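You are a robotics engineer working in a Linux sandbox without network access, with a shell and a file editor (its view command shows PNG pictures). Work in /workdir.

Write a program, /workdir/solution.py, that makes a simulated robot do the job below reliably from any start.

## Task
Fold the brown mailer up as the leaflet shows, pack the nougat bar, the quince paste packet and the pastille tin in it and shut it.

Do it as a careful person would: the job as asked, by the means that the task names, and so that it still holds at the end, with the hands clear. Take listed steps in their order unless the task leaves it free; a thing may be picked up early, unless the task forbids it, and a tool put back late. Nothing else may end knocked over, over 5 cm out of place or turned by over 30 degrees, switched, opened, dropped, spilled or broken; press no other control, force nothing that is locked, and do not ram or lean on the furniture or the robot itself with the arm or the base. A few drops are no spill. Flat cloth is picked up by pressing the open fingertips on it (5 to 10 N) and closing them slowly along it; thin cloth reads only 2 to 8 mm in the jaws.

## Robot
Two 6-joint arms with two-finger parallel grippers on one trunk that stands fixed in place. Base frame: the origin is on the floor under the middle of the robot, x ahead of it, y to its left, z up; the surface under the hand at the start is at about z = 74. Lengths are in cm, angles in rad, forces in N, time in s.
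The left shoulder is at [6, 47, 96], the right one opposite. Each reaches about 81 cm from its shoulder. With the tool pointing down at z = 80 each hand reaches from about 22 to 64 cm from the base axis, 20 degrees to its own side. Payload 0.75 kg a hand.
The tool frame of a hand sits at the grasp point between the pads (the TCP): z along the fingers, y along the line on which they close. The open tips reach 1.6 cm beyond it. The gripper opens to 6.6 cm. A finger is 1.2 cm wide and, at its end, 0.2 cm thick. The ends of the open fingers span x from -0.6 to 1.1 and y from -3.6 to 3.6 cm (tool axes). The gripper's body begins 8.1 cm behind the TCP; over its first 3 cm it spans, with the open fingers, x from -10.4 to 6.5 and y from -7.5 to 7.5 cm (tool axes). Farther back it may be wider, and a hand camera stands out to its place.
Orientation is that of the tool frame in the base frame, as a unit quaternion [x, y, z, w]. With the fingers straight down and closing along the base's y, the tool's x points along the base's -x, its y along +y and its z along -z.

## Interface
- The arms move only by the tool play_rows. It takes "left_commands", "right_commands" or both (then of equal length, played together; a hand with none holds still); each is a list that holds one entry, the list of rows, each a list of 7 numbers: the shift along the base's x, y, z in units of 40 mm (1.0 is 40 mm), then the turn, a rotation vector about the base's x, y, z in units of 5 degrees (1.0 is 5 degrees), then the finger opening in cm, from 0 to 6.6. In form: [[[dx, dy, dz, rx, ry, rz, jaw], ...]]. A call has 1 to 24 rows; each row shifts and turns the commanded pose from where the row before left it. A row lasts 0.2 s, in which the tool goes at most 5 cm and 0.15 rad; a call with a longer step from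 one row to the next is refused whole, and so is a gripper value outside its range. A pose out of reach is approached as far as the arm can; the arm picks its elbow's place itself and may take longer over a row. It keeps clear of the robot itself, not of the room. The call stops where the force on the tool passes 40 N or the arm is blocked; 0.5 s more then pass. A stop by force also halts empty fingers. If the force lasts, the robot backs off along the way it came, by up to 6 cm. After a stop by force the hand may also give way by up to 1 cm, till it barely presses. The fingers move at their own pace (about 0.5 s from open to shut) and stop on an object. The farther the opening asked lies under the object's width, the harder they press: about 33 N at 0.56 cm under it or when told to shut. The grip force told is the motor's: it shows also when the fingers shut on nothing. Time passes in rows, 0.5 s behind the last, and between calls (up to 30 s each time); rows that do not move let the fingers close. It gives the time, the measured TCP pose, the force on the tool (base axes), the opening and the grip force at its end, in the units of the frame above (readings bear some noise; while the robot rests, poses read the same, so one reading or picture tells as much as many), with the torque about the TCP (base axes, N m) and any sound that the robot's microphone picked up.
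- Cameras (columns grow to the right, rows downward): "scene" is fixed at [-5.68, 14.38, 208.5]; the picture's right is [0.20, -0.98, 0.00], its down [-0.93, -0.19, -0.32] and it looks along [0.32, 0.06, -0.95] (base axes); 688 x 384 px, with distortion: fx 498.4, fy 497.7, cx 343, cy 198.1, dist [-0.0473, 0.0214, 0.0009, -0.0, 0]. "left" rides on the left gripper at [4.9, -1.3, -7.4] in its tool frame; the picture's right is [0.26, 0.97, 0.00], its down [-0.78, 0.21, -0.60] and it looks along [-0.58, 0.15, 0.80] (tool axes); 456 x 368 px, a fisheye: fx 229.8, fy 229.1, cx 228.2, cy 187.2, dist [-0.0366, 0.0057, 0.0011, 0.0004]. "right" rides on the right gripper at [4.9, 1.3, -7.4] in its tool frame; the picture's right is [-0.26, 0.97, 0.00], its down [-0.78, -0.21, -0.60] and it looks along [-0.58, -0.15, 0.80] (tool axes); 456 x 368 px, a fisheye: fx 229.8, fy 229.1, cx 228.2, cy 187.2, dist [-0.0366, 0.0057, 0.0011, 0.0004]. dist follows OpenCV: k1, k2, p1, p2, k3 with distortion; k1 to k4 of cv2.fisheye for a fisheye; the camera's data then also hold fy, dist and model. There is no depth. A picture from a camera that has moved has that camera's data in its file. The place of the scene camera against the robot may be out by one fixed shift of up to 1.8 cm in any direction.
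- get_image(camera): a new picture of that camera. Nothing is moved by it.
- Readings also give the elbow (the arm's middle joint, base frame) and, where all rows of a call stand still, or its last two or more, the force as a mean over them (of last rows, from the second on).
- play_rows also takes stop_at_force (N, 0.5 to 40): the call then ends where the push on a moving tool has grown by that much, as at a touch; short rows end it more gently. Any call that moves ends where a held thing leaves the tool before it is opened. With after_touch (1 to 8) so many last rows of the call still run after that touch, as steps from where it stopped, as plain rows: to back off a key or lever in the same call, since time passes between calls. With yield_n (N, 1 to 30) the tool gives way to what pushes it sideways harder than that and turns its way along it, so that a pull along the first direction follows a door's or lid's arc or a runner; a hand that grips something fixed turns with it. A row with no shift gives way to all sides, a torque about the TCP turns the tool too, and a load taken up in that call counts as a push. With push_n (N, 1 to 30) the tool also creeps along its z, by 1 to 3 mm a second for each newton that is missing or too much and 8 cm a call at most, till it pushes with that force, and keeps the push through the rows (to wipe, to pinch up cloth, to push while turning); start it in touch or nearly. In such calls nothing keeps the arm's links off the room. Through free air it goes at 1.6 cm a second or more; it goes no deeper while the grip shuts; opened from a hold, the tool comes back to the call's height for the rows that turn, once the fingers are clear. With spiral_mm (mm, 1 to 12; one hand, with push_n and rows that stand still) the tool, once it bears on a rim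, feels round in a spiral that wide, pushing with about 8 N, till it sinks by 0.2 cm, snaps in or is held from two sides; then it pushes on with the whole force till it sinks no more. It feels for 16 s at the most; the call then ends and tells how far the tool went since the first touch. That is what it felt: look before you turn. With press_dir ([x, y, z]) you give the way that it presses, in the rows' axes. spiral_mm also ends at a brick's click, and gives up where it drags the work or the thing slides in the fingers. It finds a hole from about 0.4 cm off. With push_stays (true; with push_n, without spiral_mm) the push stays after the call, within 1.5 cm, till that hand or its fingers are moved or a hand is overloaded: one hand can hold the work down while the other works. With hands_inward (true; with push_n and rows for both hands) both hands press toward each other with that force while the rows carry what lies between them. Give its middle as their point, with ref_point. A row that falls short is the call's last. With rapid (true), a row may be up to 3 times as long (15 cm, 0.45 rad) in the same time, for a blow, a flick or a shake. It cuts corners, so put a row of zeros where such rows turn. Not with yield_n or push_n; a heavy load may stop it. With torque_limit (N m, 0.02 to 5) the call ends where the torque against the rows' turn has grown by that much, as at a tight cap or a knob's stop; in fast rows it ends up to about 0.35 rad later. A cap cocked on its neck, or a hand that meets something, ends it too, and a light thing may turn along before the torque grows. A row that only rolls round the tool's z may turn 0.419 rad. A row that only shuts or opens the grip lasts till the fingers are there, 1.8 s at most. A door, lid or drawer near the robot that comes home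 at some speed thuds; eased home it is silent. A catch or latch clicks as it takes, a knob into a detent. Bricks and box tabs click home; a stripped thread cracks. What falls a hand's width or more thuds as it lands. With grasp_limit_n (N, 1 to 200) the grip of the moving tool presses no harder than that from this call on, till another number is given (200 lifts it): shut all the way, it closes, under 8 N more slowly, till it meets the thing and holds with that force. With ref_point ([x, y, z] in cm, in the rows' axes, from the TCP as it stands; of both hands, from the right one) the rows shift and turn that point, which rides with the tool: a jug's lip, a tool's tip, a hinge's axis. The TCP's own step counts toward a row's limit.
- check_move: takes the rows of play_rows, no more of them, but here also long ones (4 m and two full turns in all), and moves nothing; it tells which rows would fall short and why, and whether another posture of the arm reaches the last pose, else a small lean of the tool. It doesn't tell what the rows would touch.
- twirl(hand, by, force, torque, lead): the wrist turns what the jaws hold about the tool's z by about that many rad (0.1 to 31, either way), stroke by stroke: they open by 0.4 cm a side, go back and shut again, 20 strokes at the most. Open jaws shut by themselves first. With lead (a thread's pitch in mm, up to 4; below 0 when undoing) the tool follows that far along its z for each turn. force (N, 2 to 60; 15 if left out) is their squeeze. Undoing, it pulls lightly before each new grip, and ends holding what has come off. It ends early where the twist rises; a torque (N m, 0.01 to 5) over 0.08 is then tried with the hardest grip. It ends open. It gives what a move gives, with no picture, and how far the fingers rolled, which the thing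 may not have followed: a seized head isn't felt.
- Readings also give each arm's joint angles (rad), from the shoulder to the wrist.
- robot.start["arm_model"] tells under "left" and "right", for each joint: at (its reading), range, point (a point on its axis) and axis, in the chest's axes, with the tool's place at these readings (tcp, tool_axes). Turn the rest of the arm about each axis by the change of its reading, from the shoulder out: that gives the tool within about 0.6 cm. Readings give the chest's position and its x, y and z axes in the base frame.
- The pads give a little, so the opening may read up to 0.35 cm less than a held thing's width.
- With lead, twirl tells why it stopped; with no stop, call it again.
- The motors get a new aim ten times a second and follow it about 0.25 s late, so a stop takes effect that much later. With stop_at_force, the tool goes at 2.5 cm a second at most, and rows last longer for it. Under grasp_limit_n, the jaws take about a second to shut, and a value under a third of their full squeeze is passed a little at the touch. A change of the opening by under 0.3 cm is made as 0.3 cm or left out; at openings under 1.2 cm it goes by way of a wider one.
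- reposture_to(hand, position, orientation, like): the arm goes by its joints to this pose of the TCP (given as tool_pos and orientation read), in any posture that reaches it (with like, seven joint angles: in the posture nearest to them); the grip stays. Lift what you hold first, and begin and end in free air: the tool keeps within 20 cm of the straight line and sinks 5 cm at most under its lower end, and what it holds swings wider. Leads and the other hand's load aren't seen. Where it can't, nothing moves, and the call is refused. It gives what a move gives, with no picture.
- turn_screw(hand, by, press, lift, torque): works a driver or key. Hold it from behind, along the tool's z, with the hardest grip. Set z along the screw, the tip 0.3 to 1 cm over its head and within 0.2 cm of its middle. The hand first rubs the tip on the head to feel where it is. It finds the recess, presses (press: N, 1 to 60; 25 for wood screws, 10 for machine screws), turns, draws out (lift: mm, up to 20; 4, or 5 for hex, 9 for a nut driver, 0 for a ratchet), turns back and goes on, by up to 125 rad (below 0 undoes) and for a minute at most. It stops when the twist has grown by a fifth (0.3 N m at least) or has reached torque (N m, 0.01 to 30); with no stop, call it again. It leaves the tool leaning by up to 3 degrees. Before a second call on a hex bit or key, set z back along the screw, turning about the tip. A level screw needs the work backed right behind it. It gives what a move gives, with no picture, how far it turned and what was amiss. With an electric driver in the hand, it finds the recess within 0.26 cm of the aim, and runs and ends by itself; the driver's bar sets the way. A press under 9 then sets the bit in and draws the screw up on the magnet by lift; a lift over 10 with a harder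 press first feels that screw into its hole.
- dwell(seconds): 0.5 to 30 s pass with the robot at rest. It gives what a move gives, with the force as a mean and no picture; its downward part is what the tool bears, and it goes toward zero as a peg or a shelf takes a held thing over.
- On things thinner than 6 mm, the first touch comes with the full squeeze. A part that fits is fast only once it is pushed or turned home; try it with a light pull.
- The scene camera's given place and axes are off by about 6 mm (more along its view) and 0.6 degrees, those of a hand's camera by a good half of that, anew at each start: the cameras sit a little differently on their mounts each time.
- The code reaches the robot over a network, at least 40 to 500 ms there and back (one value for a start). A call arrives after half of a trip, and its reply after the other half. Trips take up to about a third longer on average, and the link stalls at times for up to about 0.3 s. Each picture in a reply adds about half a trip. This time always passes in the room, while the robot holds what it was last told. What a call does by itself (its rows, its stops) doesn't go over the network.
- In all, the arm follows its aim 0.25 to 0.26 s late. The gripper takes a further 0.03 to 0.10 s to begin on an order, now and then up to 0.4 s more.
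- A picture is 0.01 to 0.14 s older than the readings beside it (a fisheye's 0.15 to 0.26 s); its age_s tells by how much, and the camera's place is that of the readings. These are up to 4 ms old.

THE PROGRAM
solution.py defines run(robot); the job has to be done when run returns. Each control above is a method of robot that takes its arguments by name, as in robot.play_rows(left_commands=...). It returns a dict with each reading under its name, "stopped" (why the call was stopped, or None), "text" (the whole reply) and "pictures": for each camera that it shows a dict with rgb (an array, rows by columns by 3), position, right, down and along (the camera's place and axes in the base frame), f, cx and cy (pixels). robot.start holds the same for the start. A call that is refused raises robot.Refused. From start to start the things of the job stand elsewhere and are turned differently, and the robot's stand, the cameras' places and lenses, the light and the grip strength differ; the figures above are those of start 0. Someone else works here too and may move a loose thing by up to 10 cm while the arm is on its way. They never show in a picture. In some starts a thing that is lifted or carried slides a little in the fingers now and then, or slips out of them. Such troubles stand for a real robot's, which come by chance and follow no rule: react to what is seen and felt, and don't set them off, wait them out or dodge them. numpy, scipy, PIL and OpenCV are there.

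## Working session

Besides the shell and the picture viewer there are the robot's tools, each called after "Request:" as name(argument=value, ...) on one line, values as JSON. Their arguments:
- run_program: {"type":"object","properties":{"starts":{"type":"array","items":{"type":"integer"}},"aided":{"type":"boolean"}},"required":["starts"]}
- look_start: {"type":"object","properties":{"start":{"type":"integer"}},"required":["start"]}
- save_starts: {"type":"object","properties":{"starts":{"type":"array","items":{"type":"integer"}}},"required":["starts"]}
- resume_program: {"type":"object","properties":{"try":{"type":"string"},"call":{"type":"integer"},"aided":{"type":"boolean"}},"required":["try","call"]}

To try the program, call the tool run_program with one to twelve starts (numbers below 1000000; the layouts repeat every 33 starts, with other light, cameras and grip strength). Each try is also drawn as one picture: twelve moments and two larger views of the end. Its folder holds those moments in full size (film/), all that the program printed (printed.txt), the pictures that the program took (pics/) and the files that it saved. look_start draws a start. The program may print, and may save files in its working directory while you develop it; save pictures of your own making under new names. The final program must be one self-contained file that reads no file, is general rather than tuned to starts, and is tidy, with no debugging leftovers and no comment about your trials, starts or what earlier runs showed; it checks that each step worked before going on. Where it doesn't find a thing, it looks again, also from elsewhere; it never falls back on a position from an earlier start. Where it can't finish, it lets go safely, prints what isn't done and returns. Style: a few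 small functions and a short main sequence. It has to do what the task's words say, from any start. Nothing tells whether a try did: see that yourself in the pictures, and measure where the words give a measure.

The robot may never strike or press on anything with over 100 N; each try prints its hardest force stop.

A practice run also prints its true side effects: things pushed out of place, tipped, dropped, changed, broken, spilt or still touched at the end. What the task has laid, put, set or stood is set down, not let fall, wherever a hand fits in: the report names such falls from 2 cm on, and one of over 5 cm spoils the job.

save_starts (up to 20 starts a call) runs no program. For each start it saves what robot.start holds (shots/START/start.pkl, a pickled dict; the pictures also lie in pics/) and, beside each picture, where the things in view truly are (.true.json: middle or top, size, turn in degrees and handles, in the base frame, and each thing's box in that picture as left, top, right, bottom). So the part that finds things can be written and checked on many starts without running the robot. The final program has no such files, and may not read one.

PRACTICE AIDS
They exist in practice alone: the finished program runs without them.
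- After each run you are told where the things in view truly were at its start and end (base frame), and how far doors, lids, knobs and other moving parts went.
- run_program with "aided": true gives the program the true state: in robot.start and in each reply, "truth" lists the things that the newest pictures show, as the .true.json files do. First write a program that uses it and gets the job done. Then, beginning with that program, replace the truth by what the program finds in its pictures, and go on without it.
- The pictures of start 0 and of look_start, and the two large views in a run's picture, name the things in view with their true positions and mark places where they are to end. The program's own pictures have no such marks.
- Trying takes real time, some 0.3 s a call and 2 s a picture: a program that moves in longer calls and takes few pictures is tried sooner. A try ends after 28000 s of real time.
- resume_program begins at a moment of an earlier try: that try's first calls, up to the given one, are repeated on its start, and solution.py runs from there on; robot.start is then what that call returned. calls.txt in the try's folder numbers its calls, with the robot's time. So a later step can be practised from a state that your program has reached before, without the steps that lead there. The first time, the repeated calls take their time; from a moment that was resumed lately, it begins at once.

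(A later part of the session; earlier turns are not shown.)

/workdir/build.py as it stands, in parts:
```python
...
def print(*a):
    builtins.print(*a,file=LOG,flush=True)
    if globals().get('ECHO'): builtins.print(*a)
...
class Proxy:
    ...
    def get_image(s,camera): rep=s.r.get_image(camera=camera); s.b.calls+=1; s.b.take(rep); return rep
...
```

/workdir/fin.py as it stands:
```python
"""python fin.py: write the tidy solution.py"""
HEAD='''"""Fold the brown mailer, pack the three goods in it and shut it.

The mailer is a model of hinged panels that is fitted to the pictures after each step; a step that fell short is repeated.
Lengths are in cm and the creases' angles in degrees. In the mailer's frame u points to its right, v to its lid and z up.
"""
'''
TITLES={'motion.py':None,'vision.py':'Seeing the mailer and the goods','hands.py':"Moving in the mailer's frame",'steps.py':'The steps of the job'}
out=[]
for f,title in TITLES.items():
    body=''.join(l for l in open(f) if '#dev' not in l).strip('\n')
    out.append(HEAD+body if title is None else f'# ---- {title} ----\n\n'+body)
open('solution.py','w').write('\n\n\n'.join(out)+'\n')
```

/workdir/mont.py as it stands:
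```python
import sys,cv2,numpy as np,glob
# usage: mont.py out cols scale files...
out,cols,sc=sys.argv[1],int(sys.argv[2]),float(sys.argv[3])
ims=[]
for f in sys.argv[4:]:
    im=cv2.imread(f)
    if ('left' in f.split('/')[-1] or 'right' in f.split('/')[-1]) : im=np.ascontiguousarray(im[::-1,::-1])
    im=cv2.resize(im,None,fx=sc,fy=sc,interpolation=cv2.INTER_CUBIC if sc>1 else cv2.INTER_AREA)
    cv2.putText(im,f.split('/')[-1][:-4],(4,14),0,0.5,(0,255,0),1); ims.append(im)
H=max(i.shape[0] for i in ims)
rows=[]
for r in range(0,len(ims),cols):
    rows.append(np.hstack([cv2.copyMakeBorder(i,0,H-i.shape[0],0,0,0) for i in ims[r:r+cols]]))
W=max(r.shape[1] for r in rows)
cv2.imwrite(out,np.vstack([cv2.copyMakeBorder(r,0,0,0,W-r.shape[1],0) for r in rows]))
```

View /workdir/chk_b.png

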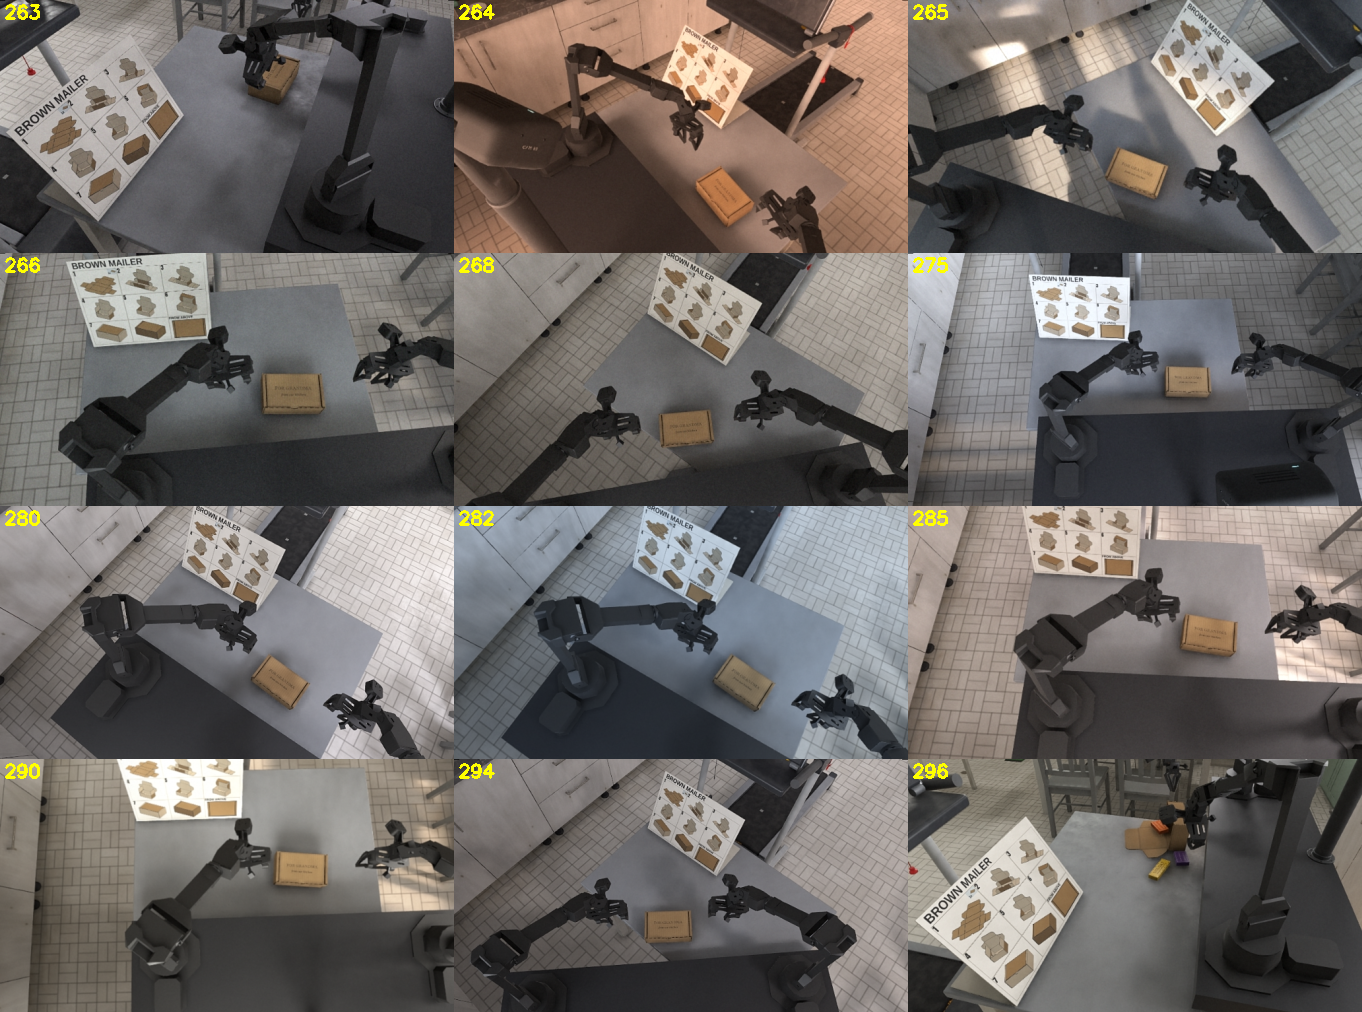

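```bash
cd /workdir; ls runs/053_start296/pics/*.png | sed 's#.*/##' | awk -F_ '$1>=365' | tr '\n' ' '; echo; sed -n 335,380p runs/053_start296/calls.txt | cut -c1-200; P=runs/053_start296/pics; python mont.py tmp/m.png 3 0.66 runs/053_start264/pics/425_scene.png runs/053_start264/pics/430_scene.png runs/053_start264/pics/465_scene.png $P/382_scene.png $P/385_scene.png $P/388_scene.png $P/405_scene.png $P/410_scene.png
```

```text
373_scene.png 374_left.png 382_scene.png 383_left.png 384_right.png 385_scene.png 386_left.png 387_right.png 388_scene.png 389_left.png 390_right.png 394_left.png 405_scene.png 406_left.png 407_right.png 410_scene.png 411_left.png 412_right.png 413_scene.png 414_left.png 415_right.png 417_scene.png 418_left.png 419_right.png 424_right.png 433_scene.png 434_left.png 435_right.png 440_right.png 444_right.png 455_scene.png 456_left.png 457_right.png 460_scene.png 461_left.png 462_right.png 463_scene.png 464_left.png 465_right.png 470_left.png 480_scene.png 481_left.png 482_right.png 485_scene.png 486_left.png 487_right.png 493_scene.png 494_left.png 495_right.png 501_scene.png 502_left.png 503_right.png 509_scene.png 510_left.png 511_right.png 
335 706.7 s play_rows
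336 708.8 s play_rows
337 710.3 s play_rows
338 713.0 s play_rows
339 713.3 s get_image
340 713.8 s get_image
341 715.9 s play_rows
342 717.8 s play_rows
343 718.9 s play_rows
344 720.3 s play_rows
345 722.1 s play_rows
346 723.8 s play_rows
347 727.0 s play_rows
348 727.4 s get_image
349 728.0 s get_image
350 728.5 s get_image
351 729.3 s get_image
352 729.8 s get_image
353 730.4 s get_image
354 731.3 s get_image
355 731.9 s get_image
356 732.6 s get_image
357 738.6 s play_rows
358 740.9 s play_rows
359 745.6 s play_rows
360 746.0 s get_image
361 750.6 s play_rows
362 754.4 s play_rows
363 756.3 s play_rows
364 762.0 s play_rows
365 763.8 s play_rows
366 766.7 s play_rows
367 769.0 s play_rows
368 770.5 s play_rows
369 772.1 s play_rows
370 772.5 s get_image
371 773.0 s get_image
372 773.6 s get_image
373 779.6 s play_rows
374 782.5 s play_rows
375 782.8 s get_image
376 783.3 s get_image
377 783.8 s get_image
378 784.6 s get_image
379 785.2 s get_image
380 785.8 s get_image
```

View /workdir/tmp/m.png

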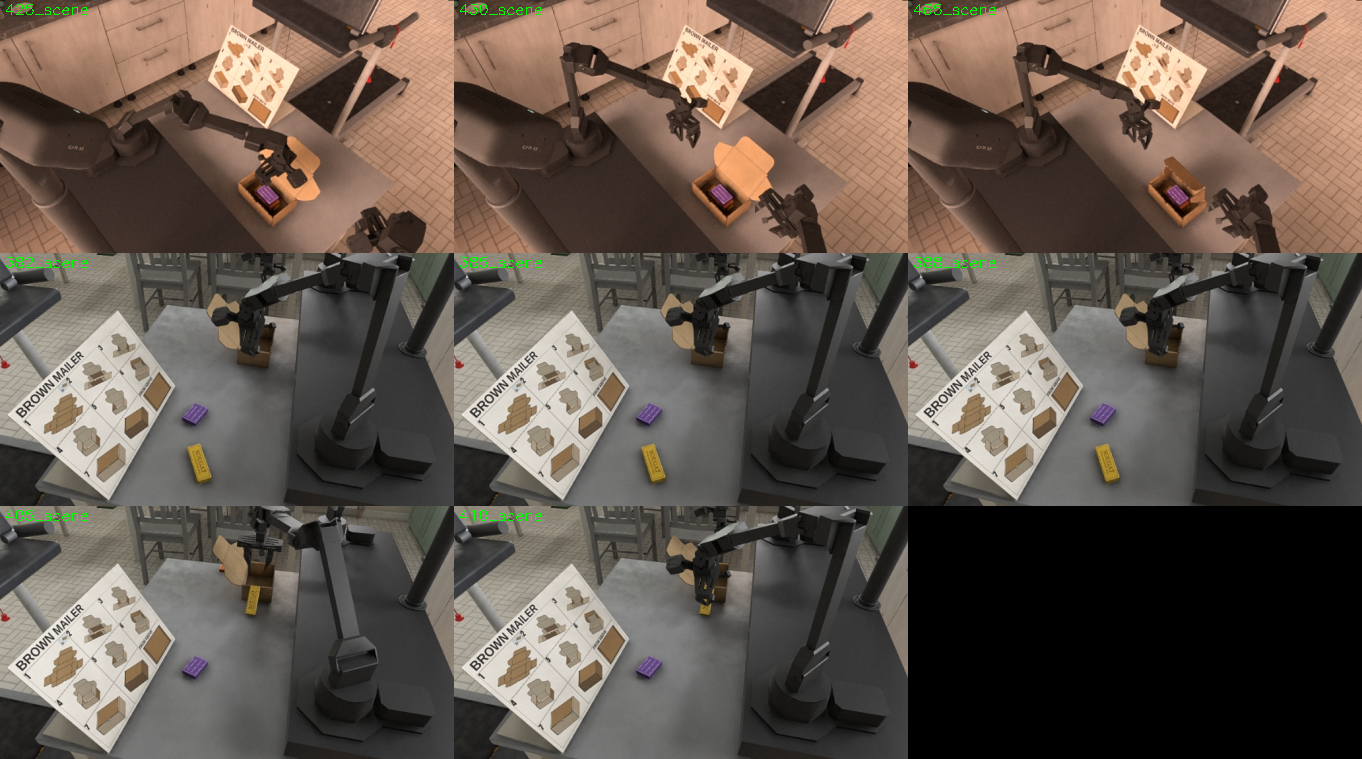

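```bash
cd /workdir; P=runs/053_start296; python - <<'E'
import cv2,numpy as np,glob
P='runs/053_start296'
fs=[P+'/pics/388_scene.png',P+'/film/07_770s.png',P+'/pics/405_scene.png',P+'/pics/410_scene.png']
ims=[]
for f in fs:
    im=cv2.imread(f); print(im.shape)
    s=im.shape[1]/688
    c=im[int(30*s):int(200*s),int(300*s):int(460*s)]
    c=cv2.resize(c,(340,361),interpolation=cv2.INTER_CUBIC); ims.append(np.uint8(255*(c/255)**.7))
top=np.hstack(ims)
h=[cv2.imread(P+'/pics/'+n)[::-1,::-1] for n in('389_left.png','394_left.png','406_left.png')]
bot=np.hstack(h)[:,:1360]
cv2.imwrite('tmp/m.png',np.vstack([top,bot]))
E
cat $P/pics/406_left.json | head -c 900; ls $P/pics | grep -v png | grep -v json | head
```

```text
(384, 688, 3)
(400, 640, 3)
(384, 688, 3)
(384, 688, 3)
{"position": [32.31, 4.07, 97.25], "right": [0.9609, 0.2768, 0.0069], "down": [0.2181, -0.7718, 0.5973], "along": [0.1706, -0.5725, -0.802], "f": 229.8, "cx": 228.2, "cy": 187.2, "fy": 229.1, "dist": [-0.0366, 0.0057, 0.0011, 0.0004], "model": "fisheye", "age_s": 0.202}
```

View /workdir/tmp/m.png

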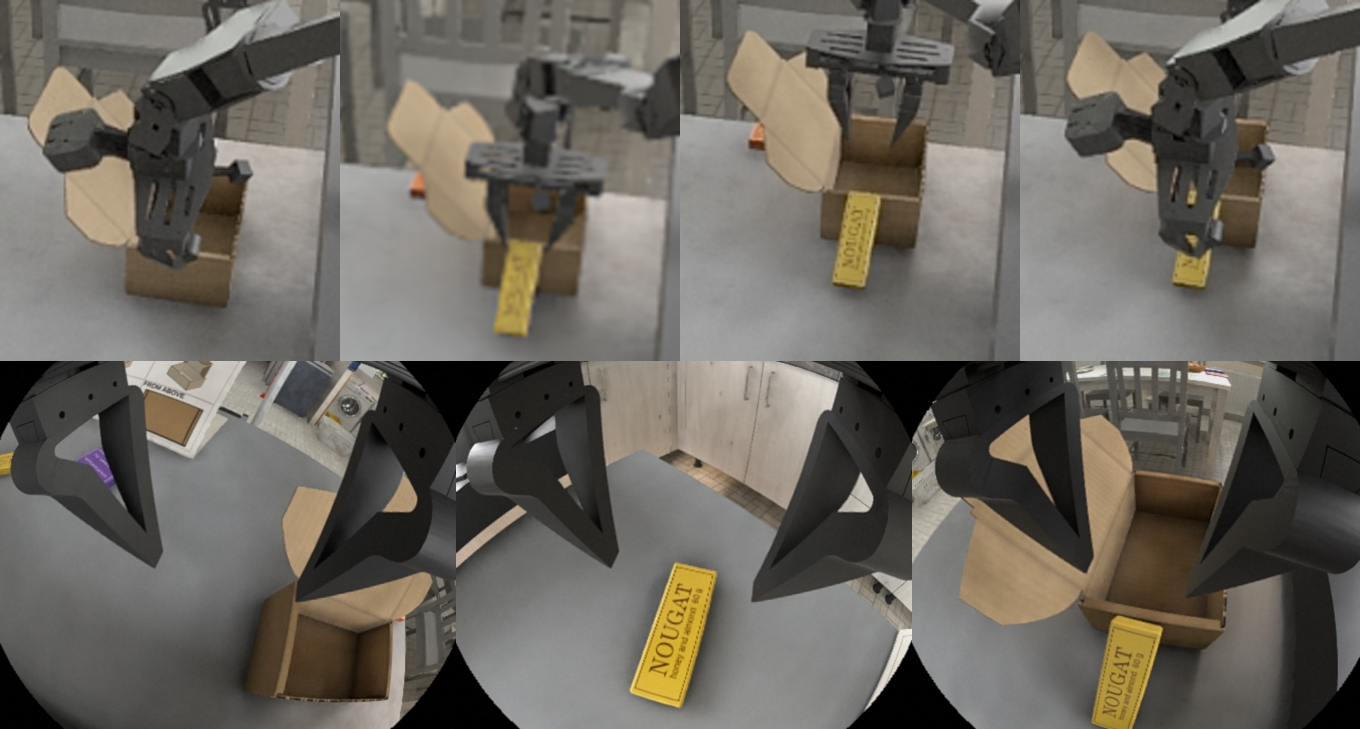

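```bash
cd /workdir; cat > solution.py <<'E'
def run(robot):
    s = robot.start
    print({k: s[k] for k in ('time_s', 'left_tool_pos', 'left_orientation', 'left_opening', 'left_force') if k in s})
    for c in ('scene', 'left', 'right'):
        r = robot.get_image(camera=c)
        print(c, [(t.get('name'), t.get('middle'), t.get('turn')) for t in r.get('truth', [])] if isinstance(r.get('truth'), list) else r.get('truth'))
E
cat mkx.py; cat re263.py | head -60; cat x263.py | head -40
```

```text
import sys
src='\n\n'.join(''.join(l for l in open(f) if '#dev' not in l) for f in 'motion.py vision.py hands.py steps.py'.split())
open('solution.py','w').write(src+f"\nSTATE={open('st263.txt').read()!r}\nTRIAL={sys.stdin.read()!r}\n"+open('x263.py').read())
import pickle,json,base64,zlib
exec(open('old/c20/solution.py').read())
np.set_printoptions(suppress=True,precision=2,linewidth=200)
st=pickle.load(open('shots/263/start.pkl','rb'))
class R: start=st
b=Hands(R); D='runs/047_start263/pics/'
mount={}
for h in HANDS:
    v=View(h,st['pictures'][h],b.arm[h]); mount[h]=(v.at,v.axes)
def load(n):
    cam=n[4:]; p=json.load(open(D+n+'.json')); p['rgb']=cv2.imread(D+n+'.png')[...,::-1].copy(); p.setdefault('model','pinhole')
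    a=b.arm.get(cam)
    if a:
        ax=np.array([p[k] for k in('right','down','along')]).T; S=Rot.from_matrix(ax@mount[cam][1].T).as_matrix(); tip=np.array(p['position'])-S@mount[cam][0]
        a.q=a.posture(tip,S); a.opening=6.6
    return View(cam,p,a,b.tint[cam])
seq=iter('068_left 069_right 072_left 073_right 076_left 077_right 078_scene 148_scene 149_left 150_right 152_scene 153_right'.split())
b.view=lambda c:load(next(seq)); b.travel=lambda *a,**k:None
b.calibrate(); print(b.x['pose'],[np.degrees(b.arm[h].zero) for h in HANDS])
b.x.update({'pose':FAR.copy(),'left inner':18,'right inner':18,'right wing':15}); b.look(*HANDS); print(b.x['pose']); b.look('right'); print(b.x['pose'])
st2={k:v for k,v in st.items() if k!='pictures'}
open('st263.txt','w').write(base64.b64encode(zlib.compress(pickle.dumps(dict(start=st2,x=b.x,tint=b.tint)))).decode())
import pickle,base64,zlib
np.set_printoptions(suppress=True,precision=1,linewidth=200)
def revive(robot):
    m=pickle.loads(zlib.decompress(base64.b64decode(STATE)))
    b=Hands.__new__(Hands); b.robot=robot; b.arm={h:Arm(m['start'],h) for h in HANDS}; b.heard=''; b.x=m['x']; b.tint=m['tint']; b.site=SITES['left']; b.latched=[]; b.again=0
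    for h,a in b.arm.items(): a.zero=b.x[h+' joints']; a.read(robot.start); a.forget()
    return b
def tell(b,tag):
    r=b.robot.get_image(camera='scene'); T={t['name']:t for t in r.get('truth',[])}; m=T.get('brown mailer',{})
    print(tag,*(f"{h[0]}{b.at(h)} F{(b.arm[h].force@b.axes(h)).round()}" for h in HANDS),'box',m.get('centre'),m.get('yaw'),m.get('tilt'),'front',T.get('brown mailer front wall',{}).get('now'),'Lo',T.get('brown mailer left outer wall',{}).get('now'))
def run(robot):
    b=revive(robot); hand='right'; tell(b,'start'); b.view('right')
    exec(TRIAL,{**globals(),'b':b,'hand':hand})
def tilt(b):
    return {t['name']:t for t in b.robot.get_image(camera='scene').get('truth',[])}.get('brown mailer',{}).get('tilt',-1)
```

Request:
resume_program(try="053_start296", call=365, aided=true)

```text
start 296: the program ran to its end; ended at 766 s after 3 calls; force stops 0; side effects: treat nougat is still touched; picture: runs/054_start296/film.png
truly, at the start (base frame, cm): brown mailer middle [30.3, 16.0, 74.1], turned -88.0 degrees; nougat bar middle [40.1, 52.9, 74.8], turned 121.0 degrees; brown mailer inside top [30.7, 16.0, 74.3], turned -88.0 degrees; quince paste packet middle [39.1, -16.5, 74.8], turned -90.0 degrees; pastille tin middle [45.9, 36.6, 74.8], turned 72.0 degrees; brown mailer right outer wall middle [30.7, 3.4, 74.1], turned to -0.0 degrees (shut 90.0, open 0.0); brown mailer right wall top middle [30.8, -0.2, 74.1], turned to 0.0 degrees (shut 90.0, open 0.0); brown mailer right front ear middle [21.9, 4.3, 74.1], turned to -0.0 degrees (shut 90.0, open 0.0); brown mailer right inner wall middle [30.9, -3.7, 74.1], turned to 0.0 degrees (shut 90.0, open 0.0); brown mailer right back ear middle [39.4, 4.8,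 74.1], turned to 0.0 degrees (shut 90.0, open 0.0); brown mailer front wall middle [21.5, 15.8, 74.1], turned to 0.0 degrees (shut 90.0, open 0.0); brown mailer back wall middle [39.2, 16.3, 74.1], turned to -0.0 degrees (shut 90.0, open 0.0); brown mailer right lid wing middle [48.3, 6.0, 74.1], turned to 0.0 degrees (shut 90.0, open 0.0); brown mailer lid middle [48.0, 16.6, 74.1], turned to -0.0 degrees (shut 90.0, open 0.0); brown mailer left front ear middle [21.2, 27.3, 74.1], turned to -0.0 degrees (shut 90.0, open 0.0); brown mailer left outer wall middle [29.9, 28.6, 74.1], turned to -0.0 degrees (shut 90.0, open 0.0)
truly, at the end (base frame, cm): brown mailer middle [32.6, -0.3, 74.1], turned -90.0 degrees; nougat bar middle [32.7, 22.9, 79.5], turned -86.0 degrees; brown mailer inside top [33.0, -0.3, 74.3], turned -90.0 degrees; quince paste packet middle [47.6, -22.6, 74.8], turned -180.0 degrees; pastille tin middle [45.9, 36.6, 74.8], turned 72.0 degrees; brown mailer left wall top middle [32.5, 8.7, 80.6], turned to 93.0 degrees (shut 90.0, open 0.0); brown mailer left lid wing middle [42.0, 10.3, 84.7], turned to 0.7 degrees (shut 90.0, open 0.0); brown mailer left outer wall middle [32.5, 9.1, 77.4], turned to 89.6 degrees (shut 90.0, open 0.0); brown mailer left inner wall middle [32.5, 8.3, 77.4], turned to 86.4 degrees (shut 90.0, open 0.0); brown mailer left back ear middle [35.7, 8.7, 77.3], turned to 89.5 degrees (shut 90.0, open 0.0); brown mailer lid middle [42.1, -0.3, 84.7], turned to -42.4 degrees (shut 90.0, open 0.0); brown mailer back wall middle [38.3, -0.3, 77.4], turned to 89.2 degrees (shut 90.0, open 0.0); brown mailer front wall middle [26.9, -0.3, 77.4], turned to 89.2 degrees (shut 90.0, open 0.0); brown mailer tuck flap middle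 [47.8, -0.3, 90.7], turned to 0.0 degrees (shut 90.0, open 0.0); brown mailer right wall top middle [32.6, -9.3, 80.6], turned to 93.0 degrees (shut 90.0, open 0.0); brown mailer right lid wing middle [42.0, -10.9, 84.8], turned to 4.0 degrees (shut 90.0, open 0.0)
truly, parts that move: brown mailer right outer wall turns from 90 (shut) to 0 (open) degrees: -0 at the start, -0 to 91.9 on the way, 89.6 at the end; brown mailer right wall top turns from 90 (shut) to 0 (open) degrees: 0 at the start, -0.1 to 97.9 on the way, 93 at the end; brown mailer right front ear turns from 90 (shut) to 0 (open) degrees: -0 at the start, -47 to 170.5 on the way, 89.5 at the end; brown mailer right inner wall turns from 90 (shut) to 0 (open) degrees: 0 at the start, 0 to 100.2 on the way, 86.3 at the end; brown mailer right back ear turns from 90 (shut) to 0 (open) degrees: 0 at the start, -5 to 171.7 on the way, 89.5 at the end; brown mailer front wall turns from 90 (shut) to 0 (open) degrees: 0 at the start, 0 to 151.7 on the way, 89.2 at the end; brown mailer back wall turns from 90 (shut) to 0 (open) degrees: -0 at the start, -0.1 to 137.3 on the way, 89.2 at the end; brown mailer right lid wing turns from 90 (shut) to 0 (open) degrees: 0 at the start, -0.3 to 42.1 on the way, 4 at the end
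{'time_s': 763.8, 'left_tool_pos': [33.14, 21.15, 85.57], 'left_orientation': [0.699, 0.713, -0.003, -0.051], 'left_opening': 3.53, 'left_force': [-5.2, 5.1, 0.5]}
scene [('brown mailer', None, None), ('nougat bar', None, None), ('brown mailer inside', None, None), ('quince paste packet', None, None), ('pastille tin', None, None), ('brown mailer left wall top', None, None), ('brown mailer left lid wing', None, None), ('brown mailer left outer wall', None, None), ('brown mailer left inner wall', None, None), ('brown mailer left back ear', None, None), ('brown mailer left front ear', None, None), ('brown mailer lid', None, None), ('brown mailer back wall', None, None), ('brown mailer front wall', None, None), ('brown mailer tuck flap', None, None), ('brown mailer right wall top', None, None)]
left [('brown mailer', None, None), ('nougat bar', None, None), ('brown mailer inside', None, None), ('quince paste packet', None, None), ('pastille tin', None, None), ('brown mailer left wall top', None, None), ('brown mailer left lid wing', None, None), ('brown mailer left outer wall', None, None), ('brown mailer left inner wall', None, None), ('brown mailer left back ear', None, None), ('brown mailer left front ear', None, None), ('brown mailer lid', None, None), ('brown mailer back wall', None, None), ('brown mailer front wall', None, None), ('brown mailer tuck flap', None, None), ('brown mailer right wall top', None, None)]
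right [('brown mailer', None, None), ('nougat bar', None, None), ('brown mailer inside', None, None), ('quince paste packet', None, None), ('pastille tin', None, None), ('brown mailer left wall top', None, None), ('brown mailer left lid wing', None, None), ('brown mailer left outer wall', None, None), ('brown mailer left inner wall', None, None), ('brown mailer left back ear', None, None), ('brown mailer lid', None, None), ('brown mailer back wall', None, None), ('brown mailer front wall', None, None), ('brown mailer tuck flap', None, None), ('brown mailer right wall top', None, None), ('brown mailer right lid wing', None, None)]
```

```bash
cd /workdir; python fin.py; ls runs/054_start296/pics/ | tail -12; python mont.py tmp/m.png 2 1 $(ls runs/054_start296/pics/*_scene.png | tail -1) $(ls runs/054_start296/pics/*_left.png | tail -1)
```

```text
418_scene.json
418_scene.png
419_left.json
419_left.png
420_right.json
420_right.png
```

View /workdir/tmp/m.png

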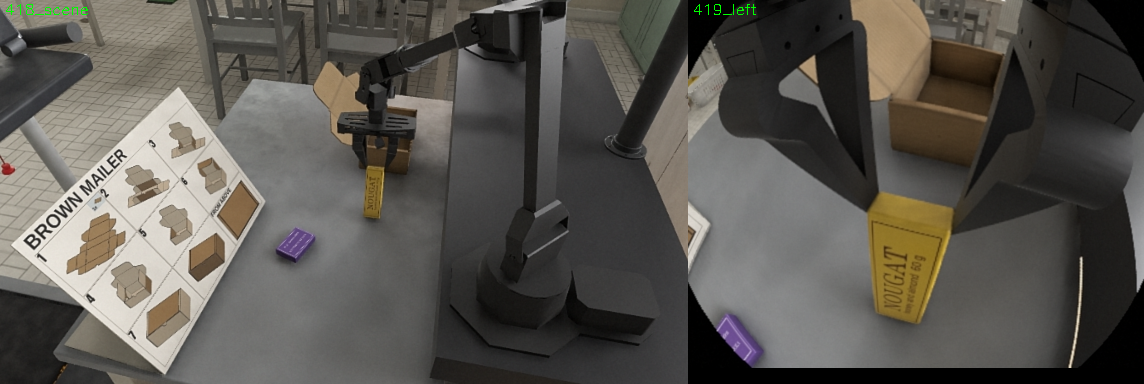

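```bash
cd /workdir; cat l.sh; cat fin.py; wc -l fake.py sim.py dev.py; grep -n "#dev" steps.py hands.py | head -40; grep -h -E "not in the fingers|could not be taken|cannot reach" runs/04[67]_*/printed.txt runs/053_*/printed.txt | sort | uniq -c; grep -l "not in the fingers" runs/04[67]_*/printed.txt runs/053_*/printed.txt
```

```text
#!/bin/bash
python loc.py "$@" | cut -c1-150 | grep -v "^drag\|look\|^down\|^in " | awk '/!!/{k=$4" "$5" "$6" "$7" "$8; if(s[k]++)next}1' | head -${N:-45}
"""python fin.py: write the tidy solution.py"""
HEAD='''"""Fold the brown mailer, pack the three goods in it and shut it.

The mailer is a model of hinged panels that is fitted to the pictures after each step; a step that fell short is repeated.
Lengths are in cm and the creases' angles in degrees. In the mailer's frame u points to its right, v to its lid and z up.
"""
'''
TITLES={'motion.py':None,'vision.py':'Seeing the mailer and the goods','hands.py':"Moving in the mailer's frame",'steps.py':'The steps of the job'}
out=[]
for f,title in TITLES.items():
    body=''.join(l for l in open(f) if '#dev' not in l).strip('\n')
    out.append(HEAD+body if title is None else f'# ---- {title} ----\n\n'+body)
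open('solution.py','w').write('\n\n\n'.join(out)+'\n')
   37 fake.py
  191 sim.py
   76 dev.py
  304 total
steps.py:18:        print('--', what, b.again, round(b.t))  #dev
steps.py:24:            b.show('fault', hand, peek=True)  #dev
steps.py:27:        b.show('out', hand)  #dev
steps.py:73:        print('  good', name, hand, middle[:2], round(turned), seen and (seen[0][:2], round(seen[1]), round(float(seen[2]), 1)), b.truth.get(name, {}).get('centre'), b.truth.get(name, {}).get('yaw'))  #dev
steps.py:78:            b.show(f'gripped {b.arm[hand].opening}', hand)  #dev
steps.py:96:    b.show(f'set {held} {b.truth.get(name, {}).get("centre")} {goal}', hand)  #dev
steps.py:139:                b.show(f'nudged {b.truth.get(name, {}).get("centre")}', 'left', peek=True)  #dev
steps.py:179:    print('  drag', share, [((t[0] - poses[0, :3]) @ b.axes(h))[:2].round() for h, t in tracks.items()], b.x['pose'])  #dev
steps.py:226:        b.show(f'freed {a} {b.at(other)[2] - level:.2f}', hand, peek=True)  #dev
steps.py:256:    b.log('shut', hand, edge, out)  #dev
steps.py:259:    b.log(f'top {squeeze} {press}', hand, edge, out, True)  #dev
steps.py:305:    b.show('front 95', hand, peek=True)  #dev
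steps.py:307:    b.show('front max', hand, peek=True)  #dev
steps.py:336:    b.show(f'pinch {b.arm[hand].opening}', hand)  #dev
steps.py:351:    b.show('back max', hand, peek=True)  #dev
steps.py:373:    b.show(f'steady {b.arm[hand].opening}', hand)  #dev
steps.py:392:            b.show('ear', hand, peek=True, at=(5, 0, 3), zoom=1.4)  #dev
steps.py:416:    b.show('swung', hand, peek=True)  #dev
steps.py:419:    b.show('pushed', hand, peek=True)  #dev
steps.py:435:    b.show('front held', hand, peek=True)  #dev
steps.py:451:    b.show('upright', hand, peek=True, eye=(-18, -40, 30), at=(-9, 0, 6))  #dev
steps.py:483:    b.state_of('rolled', hand, True)  #dev
steps.py:486:    b.state_of('near', hand)  #dev
steps.py:489:    b.state_of('wiped', hand)  #dev
steps.py:491:    b.state_of('turned', hand)  #dev
steps.py:493:    b.state_of('off', hand, True)  #dev
steps.py:500:    b.state_of('pressed', hand)  #dev
steps.py:542:    b.show(f'lid held {b.arm[hand].opening}', hand, peek=True, **LIDVIEW)  #dev
steps.py:558:    b.show(f'wing {b.arm[hand].opening}', hand, peek=True, **LIDVIEW)  #dev
steps.py:575:    b.show('tuck', hand, peek=True, **LIDVIEW)  #dev
steps.py:580:    b.show('forward', other, peek=True, **LIDVIEW)  #dev
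steps.py:609:    b.show('wedged', hand, peek=True, **LIDVIEW)  #dev
steps.py:611:    b.show('lid 66', hand, peek=True, **LIDVIEW)  #dev
steps.py:614:    b.show('home', hand, peek=True, **LIDVIEW)  #dev
steps.py:662:    b.show('packed', 'left')  #dev
steps.py:698:LIDVIEW = dict(eye=(30, -30, 32), at=(0, 2, 10), zoom=1.1)  #dev
hands.py:116:            print('  calibrate', support)  #dev
      5 the nougat bar is not in the fingers
      7 the pastille tin is not in the fingers
      7 the quince paste packet is not in the fingers
      1 the right hand cannot reach [41.  1. 87.]
runs/046_start199/printed.txt
runs/046_start208/printed.txt
runs/046_start215/printed.txt
runs/046_start217/printed.txt
runs/046_start220/printed.txt
runs/046_start221/printed.txt
runs/047_start242/printed.txt
runs/047_start261/printed.txt
runs/053_start265/printed.txt
runs/053_start275/printed.txt
runs/053_start290/printed.txt
runs/053_start294/printed.txt
runs/053_start296/printed.txt
```

```bash
cd /workdir; cat fake.py | head -120; grep -n "def find_good" -A18 vision.py; grep -n "def glimpse" -B2 -A112 steps.py | grep "#dev"
```

```text
"""Kinematic stand-in for the robot: catches slips of code and reach before a real try."""
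import pickle,sys,numpy as np,os,importlib.util
from scipy.spatial.transform import Rotation as Rot
def load(path='solution.py'):
    spec=importlib.util.spec_from_file_location('sol',path); m=importlib.util.module_from_spec(spec); spec.loader.exec_module(m); return m
class Robot:
    class Refused(Exception): pass
    def __init__(s,S,i):
        from cam import truth
        s.S=S; s.start=pickle.load(open(f'shots/{i}/start.pkl','rb')); s.T=truth(i); s.start['truth']=list(s.T.values())
        s.arm={h:S.Arm(s.start,h) for h in S.HANDS}; s.cmd={h:a.fk(a.q)[:2] for h,a in s.arm.items()}; s.t=0; s.n=0; s.trace=[]
    def rep(s):
        r=dict(time_s=s.t,text='',stopped=None,truth=list(s.T.values()),pictures=s.start['pictures'])
        for h,a in s.arm.items():
            p,R,_=a.fk(a.q); q=np.zeros(7); q[s.S.JOINTS]=a.q
            r.update({h+'_tool_pos':p-R@s.S.TIP,h+'_orientation':Rot.from_matrix(R).as_quat(),h+'_joint angles':q,h+'_opening':a.jaw,h+'_force':[0,0,0],h+'_grasp_force':0})
        return r
    def play_rows(s,**k):
        n=0
        for h,a in s.arm.items():
            for row in k.get(h+'_commands',[[]])[0]:
                p,R=s.cmd[h]; R1=Rot.from_rotvec(np.radians(row[3:6])*5).as_matrix()@R; p=p-R@s.S.TIP+np.array(row[:3])*4+R1@s.S.TIP; s.cmd[h]=p,R1; a.jaw=row[6]
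                low=p[2]-abs(R1[2,1])*a.jaw/2; q=a.ik(p+[0,0,max(0,74-low)],R1,a.q)[0]
                if np.abs(q-a.q).max()>0.45: print('fast joints',h,p.round(),(q-a.q).round(2))
                a.q=q
            n=max(n,len(k.get(h+'_commands',[[]])[0]))
        s.t+=n*.2+.9; s.n+=1; s.trace.append({h:(*a.fk(a.q)[:2],a.jaw) for h,a in s.arm.items()}); return s.rep()
    def get_image(s,camera): return s.rep()
    def check_move(s,**k): return s.rep()
if __name__=='__main__':
    for i in sys.argv[1:]:
        S=load(); S.SLACK[:]=0; r=Robot(S,int(i)); drag=S.Job.drag
        def d(s,h,x,y,R):
            r.T['brown mailer'].update(centre=[x,y,74.1]); s.sync()
        S.Job.drag=d
        S.Job.ang=lambda s:dict(Ro=20,Rt=20,Ri=20,F=85)
        S.run(r); print(i,r.n,'calls',open('log.txt').read()[-150:])
163:def find_good(view, x, name):
164-    """A good's middle, its turn, and by how much its outline is off the true size; None if it doesn't show."""
165-    length, width, hues, least = GOODS[name]
166-    masks = [cv2.morphologyEx(cv2.inRange(view.overhead(x, z), (hues[0], least, 0.12), (hues[1], 1, 2)),
167-                              cv2.MORPH_CLOSE, np.ones((5, 5))) for z in (TABLE, TABLE + THICK)]
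168-    mask = cv2.morphologyEx(masks[0] & masks[1], cv2.MORPH_OPEN, np.ones((4, 4)))
169-    found = []
170-    for outline in cv2.findContours(mask, cv2.RETR_EXTERNAL, cv2.CHAIN_APPROX_SIMPLE)[0]:
171-        middle, size, yaw = cv2.minAreaRect(outline)
172-        off = CELL * (np.sort(size) + 1) - (width, length)
173-        if cv2.contourArea(outline) * CELL ** 2 > 0.25 * length * width and off.max() < 2.5:
174-            found.append((GRID[0, 0] + CELL * np.array([*middle, 0]), yaw + 90 * (size[1] > size[0]), np.abs(off).max()))
175-    return min(found, key=lambda f: f[2], default=None)
176-
177-
178-def brown(view, x):
179-    """A vote for each cell of GRID: 1 where the view shows card, -1 where it shows something else that is bright."""
180-    hue, saturation, value = np.moveaxis(view.overhead(x, TABLE), -1, 0)
181-    return (value > 0.22) * np.where((abs(hue - 34) < 7) & (abs(saturation - 0.36) < 0.15), 1, -1.0 * (value > 0.33))
73-        print('  good', name, hand, middle[:2], round(turned), seen and (seen[0][:2], round(seen[1]), round(float(seen[2]), 1)), b.truth.get(name, {}).get('centre'), b.truth.get(name, {}).get('yaw'))  #dev
78-            b.show(f'gripped {b.arm[hand].opening}', hand)  #dev
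96-    b.show(f'set {held} {b.truth.get(name, {}).get("centre")} {goal}', hand)  #dev
139-                b.show(f'nudged {b.truth.get(name, {}).get("centre")}', 'left', peek=True)  #dev
```

```bash
cd /workdir; mkdir -p old/c21 && cp motion.py vision.py hands.py steps.py solution.py old/c21/; sed -n 30,165p steps.py; sed -n 654,664p steps.py; grep -n -E "pack|carry|set_down|find_good|glimpse|seek" loc.py sim.py dev.py | head -20
```

```text
        print(f'{what}: {fault or "not far enough"}')
    raise Failed(f'could not {what}')


def glimpse(b, name):
    """A good as the camera that shows it best finds it, or None."""
    found = [find_good(b.view(camera), b.x, name) for camera in ('scene', *HANDS)]
    return min(filter(None, found), key=lambda f: f[2], default=None)


def seek(b, name):
    """A good's middle and turn; if no camera shows it, the hands look from above the table."""
    for spot in (None, (36, 28), (44, 14), (28, 20), (30, 46)):
        if spot:
            b.hover(*spot)
        if found := glimpse(b, name):
            return found[:2]
    raise Failed(f'the {name} is not to be seen')


def choose_grip(b, *places):
    """A hand, and its axes at each place (middle, turn), for holding a good across its width as upright as can be."""
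    for tilt in (0, 12, -12, 25, -25, 40, -40):
        for hand in sorted(HANDS, key=lambda h: SIDE[h] * places[0][0][1]):
            options = [[R for R in (turn(Z, yaw + flip) @ tool((1, 0), tilt, X) for flip in (0, 180))
                        if all(b.arm[hand].fits(np.r_[middle[:2], z], R) for z in (max(middle[2], TABLE + 0.4), TABLE + 15))]
                       for middle, yaw in places]
            if all(options):
                return hand, *(min(Rs, key=lambda R: np.abs((middle + BULK @ R.T)[:, 0] - 38).max())
                               for Rs, (middle, _) in zip(options, places))
    return None


def pick_up(b, name, middle, turned, goal, yaw):
    """Close in on a good and grip it; gives the hand, and its axes for the goal."""
    for leeway in (1, 1, 1.5, 2.5):
        middle = np.r_[middle[:2], TABLE + 0.45]
        if not (grip := choose_grip(b, (middle, turned), (goal, yaw))):
            break
        hand, R, S = grip
        b.make_way(hand)
        b.travel({hand: [(middle + 14.5 * Z, R, 6.6), (middle + 8 * Z,)]})
        seen = find_good(b.view(hand), b.x, name)
        print('  good', name, hand, middle[:2], round(turned), seen and (seen[0][:2], round(seen[1]), round(float(seen[2]), 1)), b.truth.get(name, {}).get('centre'), b.truth.get(name, {}).get('yaw'))  #dev
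        if seen and seen[2] < leeway and apart(seen[0], middle) < 3 and abs(off := (seen[1] - turned + 90) % 180 - 90) < 12:
            middle[:2] = seen[0][:2]
            b.move({hand: [(middle + 4 * Z, turn(Z, off) @ R), (middle,)]}, step=1.5, rest=1, stop_at_force=25)
            b.grip(hand, 0, grasp_limit_n=7, rest=4)
            b.show(f'gripped {b.arm[hand].opening}', hand)  #dev
            b.move({hand: [(middle + 2 * Z,), (middle + 9.5 * Z,), (np.minimum(middle + 9.5 * Z, (48, 99, 99)),)]}, free=True)
            return hand, S
        b.move({hand: [(middle + 14.5 * Z,)]}, free=True)
        middle, turned = seen[:2] if seen else seek(b, name)
    raise Failed(f'the {name} could not be taken where it lies')


def set_down(b, name, goal, hand, R):
    """Bring a good to a goal, low and, once the box stands, from the side; tells whether the fingers kept it."""
    arm, goal, above = b.arm[hand], goal + 0.55 * Z, np.r_[goal[:2], TABLE + 10]
    if arm.opening > 1:
        b.travel({hand: [(above - 21 * SIDE[hand] * Y * bool(b.latched), R, 0)]})
    if arm.opening > 1:
        b.move({hand: [(above,)]}, rest=1, free=True)
    if held := arm.opening > 1:
        b.move({hand: [(goal + 2.5 * Z,), (goal,)]}, step=1.5, rest=1, may_stop=True)
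    b.grip(hand, GOODS[name][1] + 0.9, grasp_limit_n=200, rest=1)
    b.show(f'set {held} {b.truth.get(name, {}).get("centre")} {goal}', hand)  #dev
    b.move({hand: [(np.r_[arm.aim[0][:2], TABLE + 15],)]}, free=True)
    return held


def leaning(b, hand, tip):
    """The waypoint that puts the shut fingertips on a point, leaning as the reach asks."""
    out = (tip - b.arm[hand].points[0])[:2]
    return tip, tool(out, *ramp(np.linalg.norm(out), (28, -20), (44, 0), (56, 20), (70, 39)), -X), 0


def draw_along(b, tracks, force):
    """Press the fingertips down at the start of their tracks and draw them along; gives where they got to."""
    paths = {h: [leaning(b, h, tip) for tip in track] for h, track in tracks.items()}
    b.travel({h: [(p[0][0] + 8 * Z, p[0][1], 0), (p[0][0] + 2 * Z,)] for h, p in paths.items()})
    b.move({h: [(p[0][0] + 0.6 * Z,), p[0], (*p[0], -force * Z), *((*w, 3.5 * unit(p[-1][0] - p[0][0]) - force * Z) for w in p)]
            for h, p in paths.items()}, step=1.5, rest=1, may_stop=True)
    tips = {h: b.arm[h].pose()[0] for h in paths}
    b.move({h: [(p, None, None, 0 * Z), (p + 2 * Z,), (p + 10 * Z, None, 6.6)] for h, p in tips.items()}, free=True, may_stop=True)
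    return tips


def nudge(b, middle, deeper):
    """Slide a good that is too far or too near for a grip, with a light touch on its top."""
    hand = min(HANDS, key=lambda h: apart(middle, b.arm[h].points[0]))
    way = (b.arm[hand].points[0] - middle) * (1, 1, 0)
    way, height = (way - 56.5 * unit(way), 0.35) if np.linalg.norm(way) > 58 else (9 * X, 0.1)
    top = np.r_[middle[:2], TABLE + THICK + height - deeper]
    b.make_way(hand)
    draw_along(b, {hand: np.linspace(top, top + way, 18)}, 4)


def carry(b, name, goal, yaw):
    """Take a good to a goal, by way of the middle if no one hand reaches both; fetch it again if it gets lost."""
    relay = np.array([41, 0, TABLE + CARD])
    for attempt in range(9):
        middle, turned = seek(b, name)
        if apart(middle, goal) < (5 if b.latched else 2.5):
            return
        stop = next((p for p in [goal] + [relay] * (not b.latched) if choose_grip(b, (middle, turned), (p, yaw))), None)
        try:
            if stop is None:
                nudge(b, middle, 0.2 * min(attempt, 4))
                b.show(f'nudged {b.truth.get(name, {}).get("centre")}', 'left', peek=True)  #dev
            elif not set_down(b, name, stop, *pick_up(b, name, middle, turned, stop, yaw)):
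                print(f'the {name} is not in the fingers')
            elif stop is goal and not ((seen := glimpse(b, name)) and seen[2] < 1 and apart(seen[0], goal) > 9):
                return
        except Failed as why:
            print(why)
            b.back_off()
    raise Failed(f'could not carry the {name}')


def clear_room(b):
    """Move the goods that lie where the blank is to go to free places, the nearest one first."""
    places = {name: seek(b, name)[0] for name in GOODS}
    for name in sorted(GOODS, key=lambda n: places[n][0]):
        if abs(places[name][1]) < 29:
            others = [p for n, p in places.items() if n != name]
            spot = min(b.site.parking, key=lambda s: apart(s, places[name]) + 100 * sum(apart(s, p) < 9 for p in others))
            places[name] = np.array([*spot, TABLE])
            carry(b, name, places[name], 0)


SPOTS = ('outer', 14, 0), ('outer', 11, 0), ('back ear', 12, 9), ('wing', 11, 18.5), ('inner', 19, 0), ('front ear', 12, -9)


def drag(b, goal):
    """Slide the blank toward a pose, with a fingertip on a flat panel on each side of it."""


def pack(b):
    """Stack the goods in the middle of the tray, where the fingers have room."""
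    achieve(b, 'draw the tray near', draw_near, 'right')
    for layer, name in enumerate(('nougat bar', 'quince paste packet', 'pastille tin')):
        carry(b, name, b.x['pose'][:3] + b.axes('right') @ (0, 0.2, CARD + layer * THICK), b.x['pose'][3])
        b.survey()
    b.show('packed', 'left')  #dev


sim.py:9:GOODS={'nougat bar':(.06,'.75 .62 .12'),'quince paste packet':(.05,'.9 .4 .16'),'pastille tin':(.05,'.36 .24 .6')}
sim.py:121:        x,a,b=min((mujoco.mj_geomDistance(m,s.d,a,b,.02,None),a,b) for h in HANDS for a in P(h)[:4] for b in (m.geom('table').id,m.geom('quince paste packet').id))
```

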